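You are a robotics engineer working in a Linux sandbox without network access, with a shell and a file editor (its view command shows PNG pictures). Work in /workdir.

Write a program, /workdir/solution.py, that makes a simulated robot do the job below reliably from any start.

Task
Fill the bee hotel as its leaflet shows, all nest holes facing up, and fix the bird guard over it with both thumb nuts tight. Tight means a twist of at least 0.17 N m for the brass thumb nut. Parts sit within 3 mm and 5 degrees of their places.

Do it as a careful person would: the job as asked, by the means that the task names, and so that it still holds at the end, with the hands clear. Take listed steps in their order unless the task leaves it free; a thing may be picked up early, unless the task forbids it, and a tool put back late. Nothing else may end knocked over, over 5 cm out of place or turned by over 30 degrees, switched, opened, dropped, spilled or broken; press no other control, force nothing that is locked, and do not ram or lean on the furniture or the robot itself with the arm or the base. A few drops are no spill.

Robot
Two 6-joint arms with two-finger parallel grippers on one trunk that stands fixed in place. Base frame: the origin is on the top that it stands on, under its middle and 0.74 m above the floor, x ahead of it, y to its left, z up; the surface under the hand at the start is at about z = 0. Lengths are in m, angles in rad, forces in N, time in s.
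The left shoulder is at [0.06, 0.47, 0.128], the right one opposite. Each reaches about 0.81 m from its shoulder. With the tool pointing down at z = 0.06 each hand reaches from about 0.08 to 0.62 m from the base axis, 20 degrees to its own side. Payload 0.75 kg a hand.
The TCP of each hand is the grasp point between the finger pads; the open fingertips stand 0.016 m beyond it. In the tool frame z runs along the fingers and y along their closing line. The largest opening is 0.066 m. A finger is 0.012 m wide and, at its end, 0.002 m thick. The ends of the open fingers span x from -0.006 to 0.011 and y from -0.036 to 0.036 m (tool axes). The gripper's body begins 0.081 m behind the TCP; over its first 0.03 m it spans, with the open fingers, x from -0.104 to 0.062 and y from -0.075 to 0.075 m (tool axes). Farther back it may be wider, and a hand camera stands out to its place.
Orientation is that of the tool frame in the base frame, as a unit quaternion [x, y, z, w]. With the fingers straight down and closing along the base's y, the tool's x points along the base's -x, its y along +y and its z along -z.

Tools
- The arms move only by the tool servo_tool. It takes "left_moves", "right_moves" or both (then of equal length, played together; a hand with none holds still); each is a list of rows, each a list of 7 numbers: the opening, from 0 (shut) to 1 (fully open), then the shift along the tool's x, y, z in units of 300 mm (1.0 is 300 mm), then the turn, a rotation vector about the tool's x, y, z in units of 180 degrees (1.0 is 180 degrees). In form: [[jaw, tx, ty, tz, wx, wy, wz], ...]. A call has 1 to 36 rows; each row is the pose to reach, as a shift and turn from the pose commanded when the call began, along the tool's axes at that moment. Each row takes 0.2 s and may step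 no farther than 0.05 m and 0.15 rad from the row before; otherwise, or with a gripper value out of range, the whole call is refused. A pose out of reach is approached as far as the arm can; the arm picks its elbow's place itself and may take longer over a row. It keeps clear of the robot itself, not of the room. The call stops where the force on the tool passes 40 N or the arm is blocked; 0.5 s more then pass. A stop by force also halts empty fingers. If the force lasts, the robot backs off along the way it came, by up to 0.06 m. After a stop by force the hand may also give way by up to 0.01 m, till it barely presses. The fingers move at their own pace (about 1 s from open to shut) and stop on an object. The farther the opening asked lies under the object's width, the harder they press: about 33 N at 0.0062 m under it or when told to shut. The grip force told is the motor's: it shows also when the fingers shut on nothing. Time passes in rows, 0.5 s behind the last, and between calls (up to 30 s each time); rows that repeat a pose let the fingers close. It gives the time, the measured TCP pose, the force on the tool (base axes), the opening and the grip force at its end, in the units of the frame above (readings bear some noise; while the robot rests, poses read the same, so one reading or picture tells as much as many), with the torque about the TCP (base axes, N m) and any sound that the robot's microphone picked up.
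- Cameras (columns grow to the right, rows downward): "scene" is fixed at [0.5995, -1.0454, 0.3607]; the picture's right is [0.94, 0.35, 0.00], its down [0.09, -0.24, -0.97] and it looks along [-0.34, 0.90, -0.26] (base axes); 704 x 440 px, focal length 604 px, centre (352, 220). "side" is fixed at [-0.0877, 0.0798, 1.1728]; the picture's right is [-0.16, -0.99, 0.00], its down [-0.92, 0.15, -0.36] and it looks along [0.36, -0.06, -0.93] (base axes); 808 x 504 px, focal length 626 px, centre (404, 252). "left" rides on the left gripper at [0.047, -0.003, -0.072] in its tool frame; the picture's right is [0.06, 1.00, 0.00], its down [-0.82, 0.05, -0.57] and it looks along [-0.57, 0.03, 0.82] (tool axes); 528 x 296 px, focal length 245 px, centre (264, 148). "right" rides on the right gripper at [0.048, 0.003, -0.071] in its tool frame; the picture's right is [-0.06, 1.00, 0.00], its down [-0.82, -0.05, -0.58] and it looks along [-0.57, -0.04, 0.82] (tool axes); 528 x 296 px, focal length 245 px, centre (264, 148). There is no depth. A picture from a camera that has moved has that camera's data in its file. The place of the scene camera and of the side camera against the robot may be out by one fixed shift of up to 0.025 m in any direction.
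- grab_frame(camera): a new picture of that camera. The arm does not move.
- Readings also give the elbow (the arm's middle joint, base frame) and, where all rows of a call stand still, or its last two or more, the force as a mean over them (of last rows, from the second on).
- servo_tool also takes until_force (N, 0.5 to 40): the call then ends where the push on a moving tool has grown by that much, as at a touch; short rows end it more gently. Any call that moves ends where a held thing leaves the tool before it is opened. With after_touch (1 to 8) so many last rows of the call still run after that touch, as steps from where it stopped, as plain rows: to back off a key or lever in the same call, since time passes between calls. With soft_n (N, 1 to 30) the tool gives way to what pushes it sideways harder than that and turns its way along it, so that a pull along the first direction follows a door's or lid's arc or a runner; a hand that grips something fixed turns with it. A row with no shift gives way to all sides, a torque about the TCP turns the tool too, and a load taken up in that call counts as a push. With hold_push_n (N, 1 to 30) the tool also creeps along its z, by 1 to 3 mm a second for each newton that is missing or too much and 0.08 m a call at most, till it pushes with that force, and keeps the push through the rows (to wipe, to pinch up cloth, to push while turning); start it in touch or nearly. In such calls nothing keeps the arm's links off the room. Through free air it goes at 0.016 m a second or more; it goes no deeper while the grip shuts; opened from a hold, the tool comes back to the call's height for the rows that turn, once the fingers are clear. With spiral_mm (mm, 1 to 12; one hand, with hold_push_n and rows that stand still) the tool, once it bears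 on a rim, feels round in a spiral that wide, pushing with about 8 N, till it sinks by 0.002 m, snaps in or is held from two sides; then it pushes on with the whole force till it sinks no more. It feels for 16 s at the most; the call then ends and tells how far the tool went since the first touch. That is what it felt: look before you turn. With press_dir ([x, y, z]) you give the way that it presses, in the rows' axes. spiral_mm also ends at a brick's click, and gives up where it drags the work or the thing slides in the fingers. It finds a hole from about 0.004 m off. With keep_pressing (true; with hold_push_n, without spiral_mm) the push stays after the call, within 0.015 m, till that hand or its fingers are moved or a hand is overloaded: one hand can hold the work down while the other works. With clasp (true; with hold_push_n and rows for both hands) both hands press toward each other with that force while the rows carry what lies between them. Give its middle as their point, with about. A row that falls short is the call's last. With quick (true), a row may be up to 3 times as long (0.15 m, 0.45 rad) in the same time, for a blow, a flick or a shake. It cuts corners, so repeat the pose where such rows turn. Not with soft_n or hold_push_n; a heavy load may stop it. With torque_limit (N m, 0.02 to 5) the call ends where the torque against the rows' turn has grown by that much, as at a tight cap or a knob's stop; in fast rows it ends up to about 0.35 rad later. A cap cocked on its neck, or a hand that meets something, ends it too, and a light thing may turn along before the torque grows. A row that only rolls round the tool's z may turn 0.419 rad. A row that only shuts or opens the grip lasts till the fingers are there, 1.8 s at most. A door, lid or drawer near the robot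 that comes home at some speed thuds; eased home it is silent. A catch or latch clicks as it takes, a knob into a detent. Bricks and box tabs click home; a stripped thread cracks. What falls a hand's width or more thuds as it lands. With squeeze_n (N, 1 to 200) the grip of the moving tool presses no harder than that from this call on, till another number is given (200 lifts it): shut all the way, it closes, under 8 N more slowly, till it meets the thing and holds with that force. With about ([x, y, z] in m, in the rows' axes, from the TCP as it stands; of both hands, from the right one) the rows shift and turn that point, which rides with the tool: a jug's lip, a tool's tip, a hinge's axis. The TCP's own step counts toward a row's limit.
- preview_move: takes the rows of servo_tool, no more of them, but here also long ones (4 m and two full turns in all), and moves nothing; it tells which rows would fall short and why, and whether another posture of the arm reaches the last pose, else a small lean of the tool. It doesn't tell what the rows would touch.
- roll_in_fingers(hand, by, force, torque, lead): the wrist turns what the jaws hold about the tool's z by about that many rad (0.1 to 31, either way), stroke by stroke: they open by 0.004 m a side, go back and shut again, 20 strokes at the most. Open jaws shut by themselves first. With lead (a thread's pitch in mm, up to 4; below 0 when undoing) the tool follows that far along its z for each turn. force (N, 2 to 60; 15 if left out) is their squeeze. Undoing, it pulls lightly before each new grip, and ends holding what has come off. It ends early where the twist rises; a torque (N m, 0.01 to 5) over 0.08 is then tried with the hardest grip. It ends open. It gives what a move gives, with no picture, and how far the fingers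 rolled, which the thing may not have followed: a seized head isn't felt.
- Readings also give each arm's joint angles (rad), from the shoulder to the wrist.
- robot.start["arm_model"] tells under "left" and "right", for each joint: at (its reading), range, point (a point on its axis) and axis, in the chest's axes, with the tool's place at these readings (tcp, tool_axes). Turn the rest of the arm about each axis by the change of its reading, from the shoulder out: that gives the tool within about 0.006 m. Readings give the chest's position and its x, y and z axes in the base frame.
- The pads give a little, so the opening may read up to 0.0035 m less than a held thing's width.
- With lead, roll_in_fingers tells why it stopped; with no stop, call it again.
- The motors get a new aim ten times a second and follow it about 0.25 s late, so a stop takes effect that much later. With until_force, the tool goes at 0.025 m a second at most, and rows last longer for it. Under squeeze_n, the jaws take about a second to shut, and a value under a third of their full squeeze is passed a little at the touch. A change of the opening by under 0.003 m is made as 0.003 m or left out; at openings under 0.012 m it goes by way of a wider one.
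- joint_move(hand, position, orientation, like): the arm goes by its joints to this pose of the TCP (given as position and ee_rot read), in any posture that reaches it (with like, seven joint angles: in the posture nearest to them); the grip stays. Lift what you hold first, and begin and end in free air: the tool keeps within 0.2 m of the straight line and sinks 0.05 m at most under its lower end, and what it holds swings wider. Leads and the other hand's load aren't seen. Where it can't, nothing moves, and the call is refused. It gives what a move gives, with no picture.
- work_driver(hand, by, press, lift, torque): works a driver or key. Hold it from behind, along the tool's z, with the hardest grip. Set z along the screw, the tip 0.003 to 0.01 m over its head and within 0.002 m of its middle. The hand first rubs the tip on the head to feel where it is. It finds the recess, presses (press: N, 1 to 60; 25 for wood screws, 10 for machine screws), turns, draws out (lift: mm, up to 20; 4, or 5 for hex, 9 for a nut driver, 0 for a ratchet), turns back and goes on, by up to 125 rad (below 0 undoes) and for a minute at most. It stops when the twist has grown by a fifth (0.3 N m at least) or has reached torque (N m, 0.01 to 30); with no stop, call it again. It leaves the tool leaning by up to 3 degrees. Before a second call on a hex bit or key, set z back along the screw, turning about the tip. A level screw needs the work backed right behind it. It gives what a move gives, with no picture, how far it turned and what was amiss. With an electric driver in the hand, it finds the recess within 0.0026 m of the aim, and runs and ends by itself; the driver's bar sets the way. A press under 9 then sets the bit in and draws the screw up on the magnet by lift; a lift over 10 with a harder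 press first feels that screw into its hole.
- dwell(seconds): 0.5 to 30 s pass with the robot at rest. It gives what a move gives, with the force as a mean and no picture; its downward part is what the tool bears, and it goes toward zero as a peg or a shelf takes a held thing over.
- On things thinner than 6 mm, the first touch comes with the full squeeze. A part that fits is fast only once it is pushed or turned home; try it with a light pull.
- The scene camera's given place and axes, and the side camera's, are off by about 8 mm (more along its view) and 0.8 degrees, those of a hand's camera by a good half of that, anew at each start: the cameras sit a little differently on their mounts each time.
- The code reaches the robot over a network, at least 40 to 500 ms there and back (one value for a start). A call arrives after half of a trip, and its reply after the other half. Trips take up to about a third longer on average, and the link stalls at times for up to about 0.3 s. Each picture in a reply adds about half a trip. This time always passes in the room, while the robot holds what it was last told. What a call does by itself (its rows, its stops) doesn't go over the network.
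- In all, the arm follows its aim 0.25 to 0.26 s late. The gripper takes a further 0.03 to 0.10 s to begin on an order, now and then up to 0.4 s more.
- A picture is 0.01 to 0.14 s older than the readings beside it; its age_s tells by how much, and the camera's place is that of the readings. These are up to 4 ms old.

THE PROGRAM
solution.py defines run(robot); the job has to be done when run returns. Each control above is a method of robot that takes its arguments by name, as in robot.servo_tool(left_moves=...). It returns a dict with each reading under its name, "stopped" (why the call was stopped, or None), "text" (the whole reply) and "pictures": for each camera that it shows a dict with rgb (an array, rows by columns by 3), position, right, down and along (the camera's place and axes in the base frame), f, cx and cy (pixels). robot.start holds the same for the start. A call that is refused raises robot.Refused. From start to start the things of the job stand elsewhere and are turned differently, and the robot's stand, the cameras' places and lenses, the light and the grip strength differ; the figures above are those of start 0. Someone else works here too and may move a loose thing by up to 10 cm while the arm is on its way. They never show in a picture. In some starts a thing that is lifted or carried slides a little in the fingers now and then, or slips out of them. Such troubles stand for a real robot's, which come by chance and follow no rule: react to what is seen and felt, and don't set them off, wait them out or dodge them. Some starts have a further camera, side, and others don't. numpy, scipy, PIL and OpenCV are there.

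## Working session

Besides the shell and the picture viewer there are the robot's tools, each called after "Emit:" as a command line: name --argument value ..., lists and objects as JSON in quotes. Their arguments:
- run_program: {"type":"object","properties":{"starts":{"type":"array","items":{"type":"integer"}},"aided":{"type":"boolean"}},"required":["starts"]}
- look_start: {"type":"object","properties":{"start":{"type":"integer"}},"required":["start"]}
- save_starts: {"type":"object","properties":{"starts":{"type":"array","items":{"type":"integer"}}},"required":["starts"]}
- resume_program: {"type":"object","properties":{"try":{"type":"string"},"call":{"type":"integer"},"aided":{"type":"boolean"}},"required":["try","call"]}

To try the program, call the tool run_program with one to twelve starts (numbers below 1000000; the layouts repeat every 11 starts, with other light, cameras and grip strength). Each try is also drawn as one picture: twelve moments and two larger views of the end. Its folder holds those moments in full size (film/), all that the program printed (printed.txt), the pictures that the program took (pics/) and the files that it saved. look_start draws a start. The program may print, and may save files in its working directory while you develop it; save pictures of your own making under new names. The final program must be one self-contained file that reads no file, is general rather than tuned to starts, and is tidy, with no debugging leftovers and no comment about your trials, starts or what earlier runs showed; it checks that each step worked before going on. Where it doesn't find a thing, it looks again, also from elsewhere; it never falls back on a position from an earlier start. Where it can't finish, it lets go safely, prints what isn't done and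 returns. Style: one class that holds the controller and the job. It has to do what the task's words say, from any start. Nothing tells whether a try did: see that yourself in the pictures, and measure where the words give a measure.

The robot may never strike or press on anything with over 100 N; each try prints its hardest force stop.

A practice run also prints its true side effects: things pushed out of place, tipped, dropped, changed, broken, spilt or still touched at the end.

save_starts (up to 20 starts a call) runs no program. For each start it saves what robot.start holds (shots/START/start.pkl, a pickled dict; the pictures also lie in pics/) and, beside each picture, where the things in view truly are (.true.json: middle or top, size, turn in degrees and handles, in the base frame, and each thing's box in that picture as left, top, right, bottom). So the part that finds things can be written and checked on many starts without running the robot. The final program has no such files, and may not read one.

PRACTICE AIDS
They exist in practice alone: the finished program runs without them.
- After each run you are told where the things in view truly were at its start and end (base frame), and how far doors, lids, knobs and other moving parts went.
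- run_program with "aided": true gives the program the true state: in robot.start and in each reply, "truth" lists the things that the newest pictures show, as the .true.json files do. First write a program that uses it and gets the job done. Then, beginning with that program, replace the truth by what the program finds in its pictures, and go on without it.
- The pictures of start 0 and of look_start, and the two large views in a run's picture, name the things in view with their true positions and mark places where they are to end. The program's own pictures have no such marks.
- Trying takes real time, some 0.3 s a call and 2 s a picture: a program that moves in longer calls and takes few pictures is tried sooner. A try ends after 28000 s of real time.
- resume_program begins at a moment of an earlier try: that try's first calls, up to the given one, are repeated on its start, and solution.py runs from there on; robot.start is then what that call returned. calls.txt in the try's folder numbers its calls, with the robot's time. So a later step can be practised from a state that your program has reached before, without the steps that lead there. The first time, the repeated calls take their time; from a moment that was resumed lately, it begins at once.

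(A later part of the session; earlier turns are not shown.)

Emit:
run_program --starts '[0,5,8]'

```text
start 0: the program ran to its end; ended at 354 s after 161 calls; force stops 0; side effects: none; picture: runs/009_start0/film.png
truly, at the start (base frame, m): bee hotel case middle [0.344, -0.012, 0.069], turned -88.0 degrees; long divider middle [0.172, 0.292, 0.03], turned -90.0 degrees; short divider middle [0.244, -0.251, 0.03], turned -69.0 degrees; short divider middle [0.259, -0.422, 0.03], turned -76.0 degrees; drilled oak block middle [0.459, -0.31, 0.04], turned -75.0 degrees; tube holder middle [0.387, -0.575, 0.038], turned 67.0 degrees; drilled birch log middle [0.518, 0.027, 0.04], turned 8.0 degrees; bamboo bundle middle [0.348, -0.486, 0.04], turned -88.0 degrees; drilled blue block middle [0.532, -0.137, 0.04], turned -26.0 degrees; reed bundle middle [0.337, -0.322, 0.04], turned -1.0 degrees; card nest tube middle [0.177, -0.111, 0.047], turned -103.0 degrees; card nest tube middle [0.168, -0.152, 0.047], turned -103.0 degrees; card nest tube middle [0.158, -0.192, 0.047], turned -103.0 degrees; card nest tube middle [0.148, -0.233, 0.047], turned -103.0 degrees; lacewing loft middle [0.317, 0.301, 0.042], turned -89.0 degrees; bird guard middle [0.46, 0.265, 0.01], turned -84.0 degrees
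truly, at the end (base frame, m): bee hotel case middle [0.344, -0.012, 0.069], turned -88.0 degrees; long divider middle [0.306, -0.014, 0.042], turned -88.0 degrees; short divider middle [0.307, -0.046, 0.042], turned 2.0 degrees; short divider middle [0.305, 0.018, 0.042], turned 2.0 degrees; drilled oak block middle [0.459, -0.31, 0.04], turned -75.0 degrees; tube holder middle [0.387, -0.575, 0.038], turned 67.0 degrees; drilled birch log middle [0.518, 0.027, 0.04], turned 8.0 degrees; bamboo bundle middle [0.348, -0.486, 0.04], turned -88.0 degrees; drilled blue block middle [0.532, -0.137, 0.04], turned -26.0 degrees; reed bundle middle [0.337, -0.322, 0.04], turned -1.0 degrees; card nest tube middle [0.177, -0.111, 0.047], turned -103.0 degrees; card nest tube middle [0.168, -0.152, 0.047], turned -103.0 degrees; card nest tube middle [0.158, -0.192, 0.047], turned -103.0 degrees; card nest tube middle [0.148, -0.233, 0.047], turned -103.0 degrees; lacewing loft middle [0.32, 0.392, 0.042], turned -88.0 degrees; bird guard middle [0.46, 0.265, 0.01], turned -84.0 degrees
):
  File "solution.py", line 10, in run
    B.save(i); B.fit_in(name,S)
               ~~~~~~~~^^^^^^^^
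  File "/workdir/hotel.py", line 1357, in fit_in
    self.pick(plan.arm, plan.thing, plan.grip)
    ~~~~~~~~~^^^^^^^^^^^^^^^^^^^^^^^^^^^^^^^^^
  File "/workdir/hotel.py", line 1286, in pick
    raise Trouble('the %s is not where it was' % thing.name)
hotel.Trouble: the loft is not where it was

start 5: the program ran to its end; ended at 394 s after 210 calls; force stops 0; side effects: bh canes is still touched; bh canes does not stay where it was left; picture: runs/009_start5/film.png
truly, at the start (base frame, m): bee hotel case middle [0.266, 0.047, 0.069], turned 6.0 degrees; long divider middle [0.25, 0.341, 0.03], turned -85.0 degrees; short divider middle [0.407, -0.165, 0.03], turned -122.0 degrees; short divider middle [0.341, -0.319, 0.03], turned -72.0 degrees; drilled oak block middle [0.233, -0.368, 0.04], turned -5.0 degrees; tube holder middle [0.495, -0.132, 0.038], turned 28.0 degrees; drilled birch log middle [0.674, -0.132, 0.04], turned -141.0 degrees; bamboo bundle middle [0.456, 0.103, 0.04], turned 85.0 degrees; drilled blue block middle [0.39, -0.456, 0.04], turned 180.0 degrees; reed bundle middle [0.525, -0.317, 0.04], turned -10.0 degrees; card nest tube middle [0.271, -0.166, 0.047], turned -92.0 degrees; card nest tube middle [0.27, -0.208, 0.047], turned -92.0 degrees; card nest tube middle [0.269, -0.25, 0.047], turned -92.0 degrees; card nest tube middle [0.268, -0.292, 0.047], turned -92.0 degrees; lacewing loft middle [0.325, 0.296, 0.042], turned -95.0 degrees; bird guard middle [0.445, 0.309, 0.01], turned -91.0 degrees
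truly, at the end (base frame, m): bee hotel case middle [0.266, 0.047, 0.069], turned 6.0 degrees; long divider middle [0.27, 0.008, 0.042], turned -174.0 degrees; short divider middle [0.238, 0.005, 0.042], turned -84.0 degrees; short divider middle [0.302, 0.011, 0.042], turned -84.0 degrees; drilled oak block middle [0.233, -0.368, 0.04], turned -5.0 degrees; tube holder middle [0.495, -0.132, 0.038], turned 28.0 degrees; drilled birch log middle [0.674, -0.132, 0.04], turned -141.0 degrees; bamboo bundle middle [0.204, 0.033, 0.112], turned 66.0 degrees; drilled blue block middle [0.39, -0.456, 0.04], turned 180.0 degrees; reed bundle middle [0.525, -0.317, 0.04], turned -10.0 degrees; card nest tube middle [0.271, -0.166, 0.047], turned -92.0 degrees; card nest tube middle [0.27, -0.208, 0.047], turned -92.0 degrees; card nest tube middle [0.269, -0.25, 0.047], turned -92.0 degrees; card nest tube middle [0.268, -0.292, 0.047], turned -92.0 degrees; lacewing loft middle [0.26, 0.114, 0.054], turned 6.0 degrees; bird guard middle [0.445, 0.309, 0.01], turned -91.0 degrees
/workdir/hotel.py:1198: RuntimeWarning: Mean of empty slice.
  self.say('  run-up', 'err', error * 1000, 'miss', miss.mean(0) * 1000, np.abs(miss[:, :2]).max() * 1000)  #D
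  ret = um.true_divide(
D
                                                                           ~~~~~~~~~~~~~~~~~~~~~~~^^
    return umr_maximum(a, axis, None, out, keepdims, initial, where)
ValueError: zero-size array to reduction operation maximum which has no identity

start 8: the program ran to its end; ended at 400 s after 228 calls; force stops 0; side effects: bh canes is still touched; bh canes does not stay where it was left; picture: runs/009_start8/film.png
truly, at the start (base frame, m): bee hotel case middle [0.36, 0.009, 0.069], turned -90.0 degrees; long divider middle [0.187, 0.16, 0.03], turned -94.0 degrees; short divider middle [0.306, -0.215, 0.03], turned -92.0 degrees; short divider middle [0.341, -0.397, 0.03], turned -114.0 degrees; drilled oak block middle [0.626, -0.176, 0.04], turned -152.0 degrees; tube holder middle [0.679, -0.307, 0.038], turned 43.0 degrees; drilled birch log middle [0.095, -0.135, 0.04], turned 0.0 degrees; bamboo bundle middle [0.462, -0.328, 0.04], turned 74.0 degrees; drilled blue block middle [0.53, -0.14, 0.04], turned 167.0 degrees; reed bundle middle [0.539, -0.351, 0.04], turned 89.0 degrees; card nest tube middle [0.249, -0.195, 0.047], turned -85.0 degrees; card nest tube middle [0.252, -0.237, 0.047], turned -85.0 degrees; card nest tube middle [0.256, -0.279, 0.047], turned -85.0 degrees; card nest tube middle [0.26, -0.321, 0.047], turned -85.0 degrees; lacewing loft middle [0.097, 0.165, 0.042], turned 93.0 degrees; bird guard middle [0.402, 0.317, 0.01], turned 116.0 degrees
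truly, at the end (base frame, m): bee hotel case middle [0.358, 0.01, 0.069], turned -90.0 degrees; long divider middle [0.319, 0.009, 0.042], turned -90.0 degrees; short divider middle [0.319, -0.022, 0.042], turned 0.0 degrees; short divider middle [0.318, 0.042, 0.078], turned 0.0 degrees; drilled oak block middle [0.626, -0.176, 0.04], turned -152.0 degrees; tube holder middle [0.679, -0.307, 0.038], turned 43.0 degrees; drilled birch log middle [0.095, -0.135, 0.04], turned 0.0 degrees; bamboo bundle middle [0.353, 0.075, 0.111], turned 90.0 degrees; drilled blue block middle [0.53, -0.14, 0.04], turned 167.0 degrees; reed bundle middle [0.539, -0.351, 0.04], turned 89.0 degrees; card nest tube middle [0.249, -0.195, 0.047], turned -85.0 degrees; card nest tube middle [0.252, -0.237, 0.047], turned -85.0 degrees; card nest tube middle [0.256, -0.279, 0.047], turned -85.0 degrees; card nest tube middle [0.26, -0.321, 0.047], turned -85.0 degrees; lacewing loft middle [0.427, 0.01, 0.054], turned -90.0 degrees; bird guard middle [0.402, 0.317, 0.01], turned 116.0 degrees
/workdir/hotel.py:1198: RuntimeWarning: Mean of empty slice.
  self.say('  run-up', 'err', error * 1000, 'miss', miss.mean(0) * 1000, np.abs(miss[:, :2]).max() * 1000)  #D
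  ret = um.true_divide(
D
                                                                           ~~~~~~~~~~~~~~~~~~~~~~~^^
    return umr_maximum(a, axis, None, out, keepdims, initial, where)
ValueError: zero-size array to reduction operation maximum which has no identity
```

```bash
cd /workdir && ls && cat build.sh && wc -l src/*.py
```

```text
__pycache__
armdata.pkl
build.sh
dev.py
ed.py
ex.py
geo.py
he.pkl
hotel.py
kin0.py
lay.py
mont.py
old
pics
plot.py
pm.py
runs
shots
solution.py
src
start0
t1.py
t2.py
t3.py
t4.py
t5.py
t6.py
t7.py
v
#!/bin/sh
cd /workdir && cat src/*.py > hotel.py && python -c "import hotel"
  325 src/a_geo.py
  219 src/b_parts.py
  271 src/c_arm.py
  259 src/d_find.py
  284 src/e_job.py
 1358 total
```

```bash
cd /workdir && cat src/e_job.py && cat dev.py && cat solution.py
```

```text
# ---------------------------------------------------------------- the job

# Where each hand looks from: degrees toward the other arm, radius, spin and lean.
SURVEY = {
    'left': [(0, 0.2, 0, -12), (35, 0.2, 0, -12), (70, 0.2, 0, -12), (72, 0.32, 0, 0), (45, 0.32, 0, 0), (18, 0.32, 0, 0),
             (-8, 0.32, 0, 0), (30, 0.42, 0, 0), (48, 0.44, 0, 0), (64, 0.44, 0, 0), (78, 0.44, 0, 0), (68, 0.54, 150, 22),
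             (54, 0.54, 150, 22)],
    'right': [(-25, 0.2, 0, -12), (8, 0.2, 0, -12), (40, 0.2, 0, -12), (72, 0.2, 0, -12), (75, 0.32, 0, 0), (48, 0.32, 0, 0),
              (20, 0.32, 0, 0), (-10, 0.32, 0, 0), (-8, 0.44, 0, 0), (14, 0.44, 0, 0), (36, 0.44, 0, 0), (58, 0.44, 0, 0),
              (78, 0.44, 0, 0), (66, 0.55, 165, 25), (46, 0.55, 165, 25), (26, 0.55, 165, 25), (6, 0.55, 165, 25)]}
RUN_UP = np.array([6, 15, 12, 11, 12, 15]) * 1e-3


class Trouble(Exception):
    pass


class BeeHotel:
    def __init__(self, robot):
        self.robot = robot
        self.arms = [make_arm(side, robot.start) for side in ('left', 'right')]
        self.fixtures = Rec(model=fixtures_shape(self.arms), pose=np.eye(4))
        self.things = []
        self.case = None
        self.note(robot.start)

    # ------------------------------------------------------------ moving

    def note(self, reply):
        for arm in self.arms:
            pose = forward(arm, np.array(reply[arm.side + '_joint angles'])[REAL_JOINTS] * arm.signs)
            arm.read = inverse(arm, frame(reply[arm.side + '_position'], pose[:3, :3]))
            arm.gap = reply[arm.side + '_finger_gap']
        return reply

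    def tool(self, arm):
        return tool_at(arm, arm.read + arm.offsets)

    def anchor(self, arm):
        """Makes the commanded pose known again. The hand must be in free air."""
        joints = arm.goal - arm.offsets
        aim = forward(arm, joints + lag(arm, arm.goal, arm.drag))
        self.note(self.robot.joint_move(
            hand=arm.side, position=aim[:3, 3].tolist(), orientation=Rotation.from_matrix(aim[:3, :3]).as_quat().tolist(),
            like=np.insert(joints * arm.signs, 2, 0).tolist()))
        arm.aim, arm.anchored, arm.trim = aim, True, np.zeros(6)

    def play(self, arm, path, **options):
        """Leads the arm through these true joint angles, one row each, allowing for sag and friction."""
        aims = []
        for joints in path:
            arm.drag = np.clip(arm.drag + (joints - arm.goal) / 0.002, -1, 1)
            arm.goal = joints
            aim = forward(arm, joints - arm.offsets + lag(arm, joints, arm.drag) + arm.trim)
            before = aims[-1] if aims else arm.aim
            step = step_of(inv(before) @ aim)
            count = int(max(np.linalg.norm(step[:3]) / 0.049, np.linalg.norm(step[3:]) / 0.148)) + 1
            aims += [before @ nudge(step * (i + 1) / count) for i in range(count)]
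        while aims:
            steps = np.array([step_of(inv(arm.aim) @ aim) for aim in aims[:36]])
            count = int(np.argmax(np.r_[np.linalg.norm(steps[:, 3:], axis=1) > 1.5, True]))
            rows = np.c_[np.full(count, arm.jaw), steps[:count] / ROW_UNITS].tolist()
            reply = self.note(self.robot.servo_tool(**{arm.side + '_moves': rows}, **options))
            arm.aim, aims = aims[count - 1], aims[count:]
            if reply['stopped']:
                self.say('STOPPED', reply['stopped'])  #D
                self.lose_track(arm)
                break
        return reply

    def lose_track(self, arm):
        """After a call that gave way or was cut short, the commanded pose is only known roughly."""
        arm.goal, arm.drag, arm.trim, arm.anchored = arm.read + arm.offsets, np.zeros(6), np.zeros(6), False
        arm.aim = forward(arm, arm.read + lag(arm, arm.goal, arm.drag))

    def swing(self, arm, pose):
        self.play(arm, eased(arm.goal, joint_line(arm, arm.goal, joints_for(arm, pose)), 2))

    def glide(self, arm, pose, step=0.012):
        """Moves the tool along a straight line."""
        start = tool_at(arm, arm.goal)
        way = step_of(inv(start) @ pose)
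        count = int(max(np.linalg.norm(way[:3]), 0.15 * np.linalg.norm(way[3:])) / step) + 1
        return self.play(arm, eased(arm.goal, [joints_for(arm, start @ nudge(way * (i + 1) / count)) for i in range(count)]))

    def obstacles(self, *spared):
        return solids([thing for thing in self.things if not any(thing is each for each in spared)] + [self.fixtures])

    def travel(self, arm, pose):
        """Goes up, across and down to a pose, once the other arm is out of the way."""
        other = self.arms[arm is self.arms[0]]
        if other.goal[0] * other.mirror > 0:
            self.park(other)
        load = moved(arm.hold, arm.held.kind.balls) if arm.held else None
        path = route(arm, tool_at(arm, arm.goal), pose, self.obstacles(arm.held), arm.gap, load)
        if path is None:
            raise Trouble('no clear way for the %s arm' % arm.side)
        arm.trim = np.zeros(6)
        self.play(arm, eased(arm.goal, path, 2))

    def park(self, arm):
        pose = polar(arm, -10 * DEG, 0.24, 0.27)
        self.play(arm, route(arm, tool_at(arm, arm.goal), pose, self.obstacles(), arm.gap))

    def set_jaw(self, arm, gap, **options):
        arm.jaw = min(gap / FULL_GAP, 1.0)
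        return self.note(self.robot.servo_tool(**{arm.side + '_moves': [[arm.jaw] + [0.0] * 6]}, **options))

    def run_up(self, arm, target, rise):
        """Comes down to these joint angles in one and the same way each time, so that the miss repeats."""
        way = joints_for(arm, lifted(tool_at(arm, target), rise)) - target
        way = np.maximum(np.abs(way), RUN_UP) * np.where(np.abs(way) > RUN_UP / 2, np.sign(way), [1, -1, 1, -1, 1, 1])
        self.play(arm, [target + way * share for share in (1, 1, 0.7, 0.4, 0.15, 0, 0)])
        return target - arm.read - arm.offsets

    def approach(self, arm, pose, points, tolerance, tries, rise=0.012):
        """Repeats the run-up, trimming the command, until these points of the tool stand right as seen from above."""
        target = joints_for(arm, pose)
        for attempt in range(tries):
            error = self.run_up(arm, target, rise)
            miss = carry(self.tool(arm), points) - carry(pose, points)
            self.say('  run-up', 'err', error * 1000, 'miss', miss.mean(0) * 1000, np.abs(miss[:, :2]).max() * 1000)  #D
            if np.linalg.norm(miss[:, :2], axis=1).max() < tolerance and abs(miss[:, 2].mean()) < 2 * MM:
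                return True
            arm.trim = arm.trim + error * max(1 / (attempt + 1), 0.4) * (attempt < tries - 1)
        return False

    # ------------------------------------------------------------ looking

    def look(self, arm):
        for _ in range(3):
            before = forward(arm, arm.read)
            view = open_view(self.robot.grab_frame(camera=arm.side)['pictures'][arm.side])
            arm.read = inverse(arm, view.told @ inv(arm.told_camera))
            self.say('  look', step_of(inv(before) @ forward(arm, arm.read)) * 1000, quiet=True)  #D
            if np.linalg.norm(forward(arm, arm.read)[:3, 3] - before[:3, 3]) < 1.2 * MM:
                break
        view.side, view.read, view.gap = arm.side, arm.read, arm.gap
        self.locate(view)
        self.keep(view)  #D
        return view

    def locate(self, view):
        arm = self.arms[view.side == 'right']
        view.camera = tool_at(arm, view.read + arm.offsets) @ arm.camera
        mask_fingers(view, arm.camera)

    def survey(self):
        """Looks the table over, calibrates the arms on the case and finds everything."""
        views, sightings = [], []
        for arm in self.arms:
            self.anchor(arm)
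            self.swing(arm, polar(arm, -10 * DEG, 0.24, 0.29))
        for arm in self.arms:
            for inward, radius, spin, lean in SURVEY[arm.side]:
                self.swing(arm, polar(arm, inward * DEG, radius, 0.29 + 0.03 * (lean > 0), spin * DEG, lean * DEG))
                views.append(self.look(arm))
            self.swing(arm, polar(arm, -10 * DEG, 0.24, 0.29))
            sightings.append(sight_fingers(arm, [view for view in views if view.side == arm.side]))
            arm.camera = inv(sightings[-1].pose)
        for view in views:
            self.locate(view)
        place, best_first = first_sight_of_case(views)
        state = calibrate(self.arms, np.r_[place, np.zeros(34)], sightings, best_first)[0]
        self.say('calibrated', [sum(s.side == a.side for s in sightings) for a in self.arms], state[:3], np.array([np.linalg.norm(s.root @ step_of(inv(s.pose) @ case_in_view(self.arms, state, s.side, s.read))) for s in sightings]).round(1))  #D
        for arm in self.arms:
            arm.goal = arm.goal + arm.offsets
        for view in views:
            self.locate(view)
        self.case = make_thing('case', flat(*state[:3]))
        self.things = [self.case] + find_leaflet(views)
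        wanted = [name for name, kind in KINDS.items() if name not in ('case', 'leaflet', 'tube') for _ in range(kind.count)]
        self.things += find_things(views, wanted, self.things)[0]
        self.say('found', ' '.join('%s:%.2f' % (t.name[:4], getattr(t, 'match', 0)) for t in self.things))  #D
        rack = self.loose('rack')[0]
        self.things += [make_thing('tube', rack.pose @ flat(x * MM, 0, 0, 0.005)) for x in (-63, -21, 21, 63)]

    def loose(self, name):
        return [thing for thing in self.things if thing.name == name and thing.seat is None]

    def sight(self, view, thing, doubt, tries=1):
        """Fits a thing in a picture, starting from its known pose with a covariance in the room's axes."""
        near = [other for other in self.things if other is not thing and np.linalg.norm(other.pose[:2, 3] - thing.pose[:2, 3]) < 0.25]
        fit = fit_pose(view, thing.model, inv(view.camera) @ thing.pose, in_own_axes(thing.pose, doubt), seen_from(view, near), tries)
        fit.pose = view.camera @ fit.pose
        self.say('  sight', thing.name, 'match %.2f n %d' % (fit.match, fit.count), step_of(inv(thing.pose) @ fit.pose) * [1e3, 1e3, 1e3, 57.3, 57.3, 57.3])  #D
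        return fit

    def sight_held(self, arm, view):
        """Finds how the held thing sits in the fingers."""
        lever = adjoint(inv(arm.hold) @ frame(PAD))
        round_thing = arm.held.kind.facings > 4
        doubt = lever @ spread(1.5, 0.4, 1.5, 0.6, 3, 3 if round_thing else 0.5) @ lever.T
        fit = fit_pose(view, arm.held.model, inv(arm.camera) @ arm.hold, doubt)
        self.say('  held', 'match %.2f n %d' % (fit.match, fit.count), step_of(inv(arm.hold) @ arm.camera @ fit.pose) * [1e3, 1e3, 1e3, 57.3, 57.3, 57.3], 'gap', arm.gap * 1000)  #D
        if fit.match > 0.5:
            arm.hold = arm.camera @ fit.pose
        arm.held.pose = self.tool(arm) @ arm.hold
        return fit

    # ------------------------------------------------------------ handling

    def pick(self, arm, thing, grip):
        self.set_jaw(arm, thing.kind.width + OPEN_BY)
        self.travel(arm, lifted(thing.pose @ grip, 0.03))
        if not arm.anchored:
            self.anchor(arm)
        fit = self.sight(self.look(arm), thing, spread(3, 3, 0.7, 0.3, 0.3, 2))
        if fit.match < 0.55:
            raise Trouble('the %s is not where it was' % thing.name)
        thing.pose = fit.pose
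        self.approach(arm, thing.pose @ grip, PAD[None], 1.2 * MM, 4)
        self.sight(self.look(arm), thing, spread(2, 2, 1, 0.3, 0.3, 2))  #D
        reply = self.set_jaw(arm, 0, squeeze_n=thing.kind.squeeze)
        self.say('  gripped', arm.gap * 1000, reply[arm.side + '_grasp_force'])  #D
        if abs(arm.gap - thing.kind.width) > 6 * MM:
            raise Trouble('the grip on the %s failed' % thing.name)
        hold = inv(self.tool(arm)) @ thing.pose
        hold[1, 3] -= carry(hold, carry(grip, PAD))[1]
        arm.held, arm.hold = thing, hold
        self.glide(arm, lifted(tool_at(arm, arm.goal), 0.015))
        self.sight_held(arm, self.look(arm))

    def let_go(self, arm):
        thing = arm.held
        thing.pose = self.tool(arm) @ arm.hold
        self.set_jaw(arm, arm.gap + LET_GO_BY + 2 * MM)
        arm.held = None
        self.glide(arm, lifted(tool_at(arm, arm.goal), 0.03))
        return thing

    def insert(self, arm, seat):
        """Brings the held thing to its seat in the case and lowers it in."""
        thing = arm.held
        entry = thing.kind.entry - seat[2, 3]
        hover = max(entry + 0.012, 0.1 - seat[2, 3])
        self.travel(arm, lifted(self.case.pose @ seat, hover) @ inv(arm.hold))
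        view = self.look(arm)
        self.sight_held(arm, view)
        self.case.pose = self.sight(view, self.case, spread(2, 2, 1, 0.3, 0.3, 0.7)).pose
        foot = carry(arm.hold, thing.model.points[thing.model.points[:, 2] < MM][::10])
        for attempt in range(4):
            goal = self.case.pose @ seat @ inv(arm.hold)
            self.approach(arm, lifted(goal, entry + 3 * MM), foot, 0.6 * MM, 8)
            view = self.look(arm)  #D
            self.sight_held(arm, view)  #D
            self.sight(view, self.case, spread(2, 2, 1, 0.3, 0.3, 0.7))  #D
            heights = [entry - 0.006] + list(np.linspace(entry - 0.006, 0, 5)[1:])
            for height in heights:
                reply = self.glide(arm, lifted(goal, height), 0.004)
                miss = step_of(inv(self.case.pose @ seat) @ self.tool(arm) @ arm.hold) - height * np.r_[UP, 0, 0, 0]
                self.say('  down', round(height * 1000), miss * [1e3, 1e3, 1e3, 57.3, 57.3, 57.3], reply[arm.side + '_wrist_force'])  #D
                if miss[2] > 4.5 * MM:
                    break
            else:
                break
            self.sight_held(arm, self.look(arm))
            self.glide(arm, lifted(goal, entry + 0.012))
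        self.sight_held(arm, self.look(arm))  #D
        self.let_go(arm)
        thing.pose, thing.seat = self.case.pose @ seat, seat
        view = self.look(arm)
        self.sight(view, self.case, spread(2, 2, 1, 0.3, 0.3, 0.7))  #D
        self.sight(view, thing, spread(1.5, 1.5, 5, 1, 1, 2), 2)  #D

    def fit_in(self, name, seat):
        """Takes one thing of this name to its seat."""
        plans = []
        for thing in self.loose(name):
            rise = max(thing.kind.entry + 0.012, 0.1) - seat[2, 3]
            for arm in self.arms:
                plan = plan_move(arm, thing, turned_ways(self.case.pose @ seat, thing.kind.folds), rise, self.obstacles(thing))
                if plan:
                    plan.thing = thing
                    plans.append(plan)
        if not plans:
            raise Trouble('no way to move the %s' % name)
        plan = min(plans, key=lambda each: each.cost)
        self.say('STEP', name, plan.arm.side, 'lean %.0f cost %.1f' % (np.arccos(min(1, -plan.grip[2, 2])) / DEG, plan.cost))  #D
        seat = inv(self.case.pose) @ plan.goal
        self.pick(plan.arm, plan.thing, plan.grip)
        self.insert(plan.arm, seat)
import pickle,time,gzip,numpy as np
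np.set_printoptions(linewidth=200,suppress=True,precision=2)
class Spy:
    """wraps the robot; logs calls (without pictures) and counts them"""
    def __init__(s,robot,n=0):
        s._r=robot; s.start=robot.start; s.Refused=robot.Refused; s.n=n; s.log=[]; s.last=robot.start
    def __getattr__(s,name):
        f=getattr(s._r,name)
        def g(**kw):
            r=f(**kw); s.n+=1
            s.log.append((s.n,name,kw,{k:v for k,v in r.items() if k!='pictures'}))
            if 't' in r: s.last=r
            return r
        return g
def slim(v):
    return dict(rgb=v.rgb.astype(np.uint8),f=v.f,centre=v.centre,told=v.told,side=v.side,read=v.read,gap=v.gap)
def fat(d):
    import hotel as H
    T=d['told']; v=H.open_view(dict(rgb=d['rgb'],f=d['f'],cx=d['centre'][0]+.5,cy=d['centre'][1]+.5,position=T[:3,3],right=T[:3,0],down=T[:3,1],along=T[:3,2]))
    v.side,v.read,v.gap=d['side'],d['read'],d['gap']; return v
def devclass():
    import hotel as H, cv2, os
    class Dev(H.BeeHotel):
        def __init__(s,robot):
            s.f=open('log.txt','w'); s.nv=0; os.makedirs('vw',exist_ok=True); s.t0=time.time()
            super().__init__(Spy(robot))
        def say(s,*a,quiet=False):
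            w=[('%.2f'%x if isinstance(x,float) else str(x)) for x in a]
            print('%d %.0f'%(s.robot.n,s.robot.last['t']),('~' if quiet else '')+' '.join(w),file=s.f,flush=True)
        def keep(s,v):
            a=s.arms[v.side=='right']
            pickle.dump(dict(slim(v),camera=v.camera,mount=a.camera,things=[(t.name,t.pose,t.seat) for t in s.things],held=a.held and [t is a.held for t in s.things].index(True),hold=a.hold),open('vw/%04d.pkl'%s.robot.n,'wb'))
        def peek(s,cam='scene'):
            s.robot.grab_frame(camera=cam)
        def save(s,tag):
            A=[{k:v for k,v in vars(a).items() if k!='held'} for a in s.arms]
            pickle.dump(dict(n=s.robot.n,arms=A,held=[a.held and [t is a.held for t in s.things].index(True) for a in s.arms],things=[{k:v for k,v in vars(t).items() if k not in('kind','model')} for t in s.things]),open('state_%s.pkl'%tag,'wb'))
            s.say('CHECKPOINT',tag,'call',s.robot.n)
        def dump(s): pickle.dump(dict(log=s.robot.log,start={k:v for k,v in s.robot.start.items() if k!='pictures'}),open('calls.pkl','wb'))
    def resumed(robot,path):
        S=pickle.load(open(path,'rb')); s=Dev.__new__(Dev); s.f=open('log.txt','w'); os.makedirs('vw',exist_ok=True); s.robot=Spy(robot,S['n'])
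        s.arms=[H.Rec(**a) for a in S['arms']]; s.fixtures=H.Rec(model=H.fixtures_shape(s.arms),pose=np.eye(4)); s.things=[]
        for d in S['things']:
            t=H.make_thing(d['name'],d['pose']); vars(t).update(d); s.things.append(t)
        s.case=s.things[0]
        for a,i in zip(s.arms,S['held']): a.held=s.things[i] if i else None
        return s
    return Dev,resumed
import sys,traceback
sys.path.insert(0,'/workdir')
from hotel import *
from dev import *
def run(robot):
    Dev,resumed=devclass(); B=Dev(robot)
    try:
        B.survey()
        for i,(name,S) in enumerate(FILLING):
            B.save(i); B.fit_in(name,S)
        B.save(10)
    except Exception: B.say(traceback.format_exc()); print(traceback.format_exc()[-400:])
    B.dump()
```

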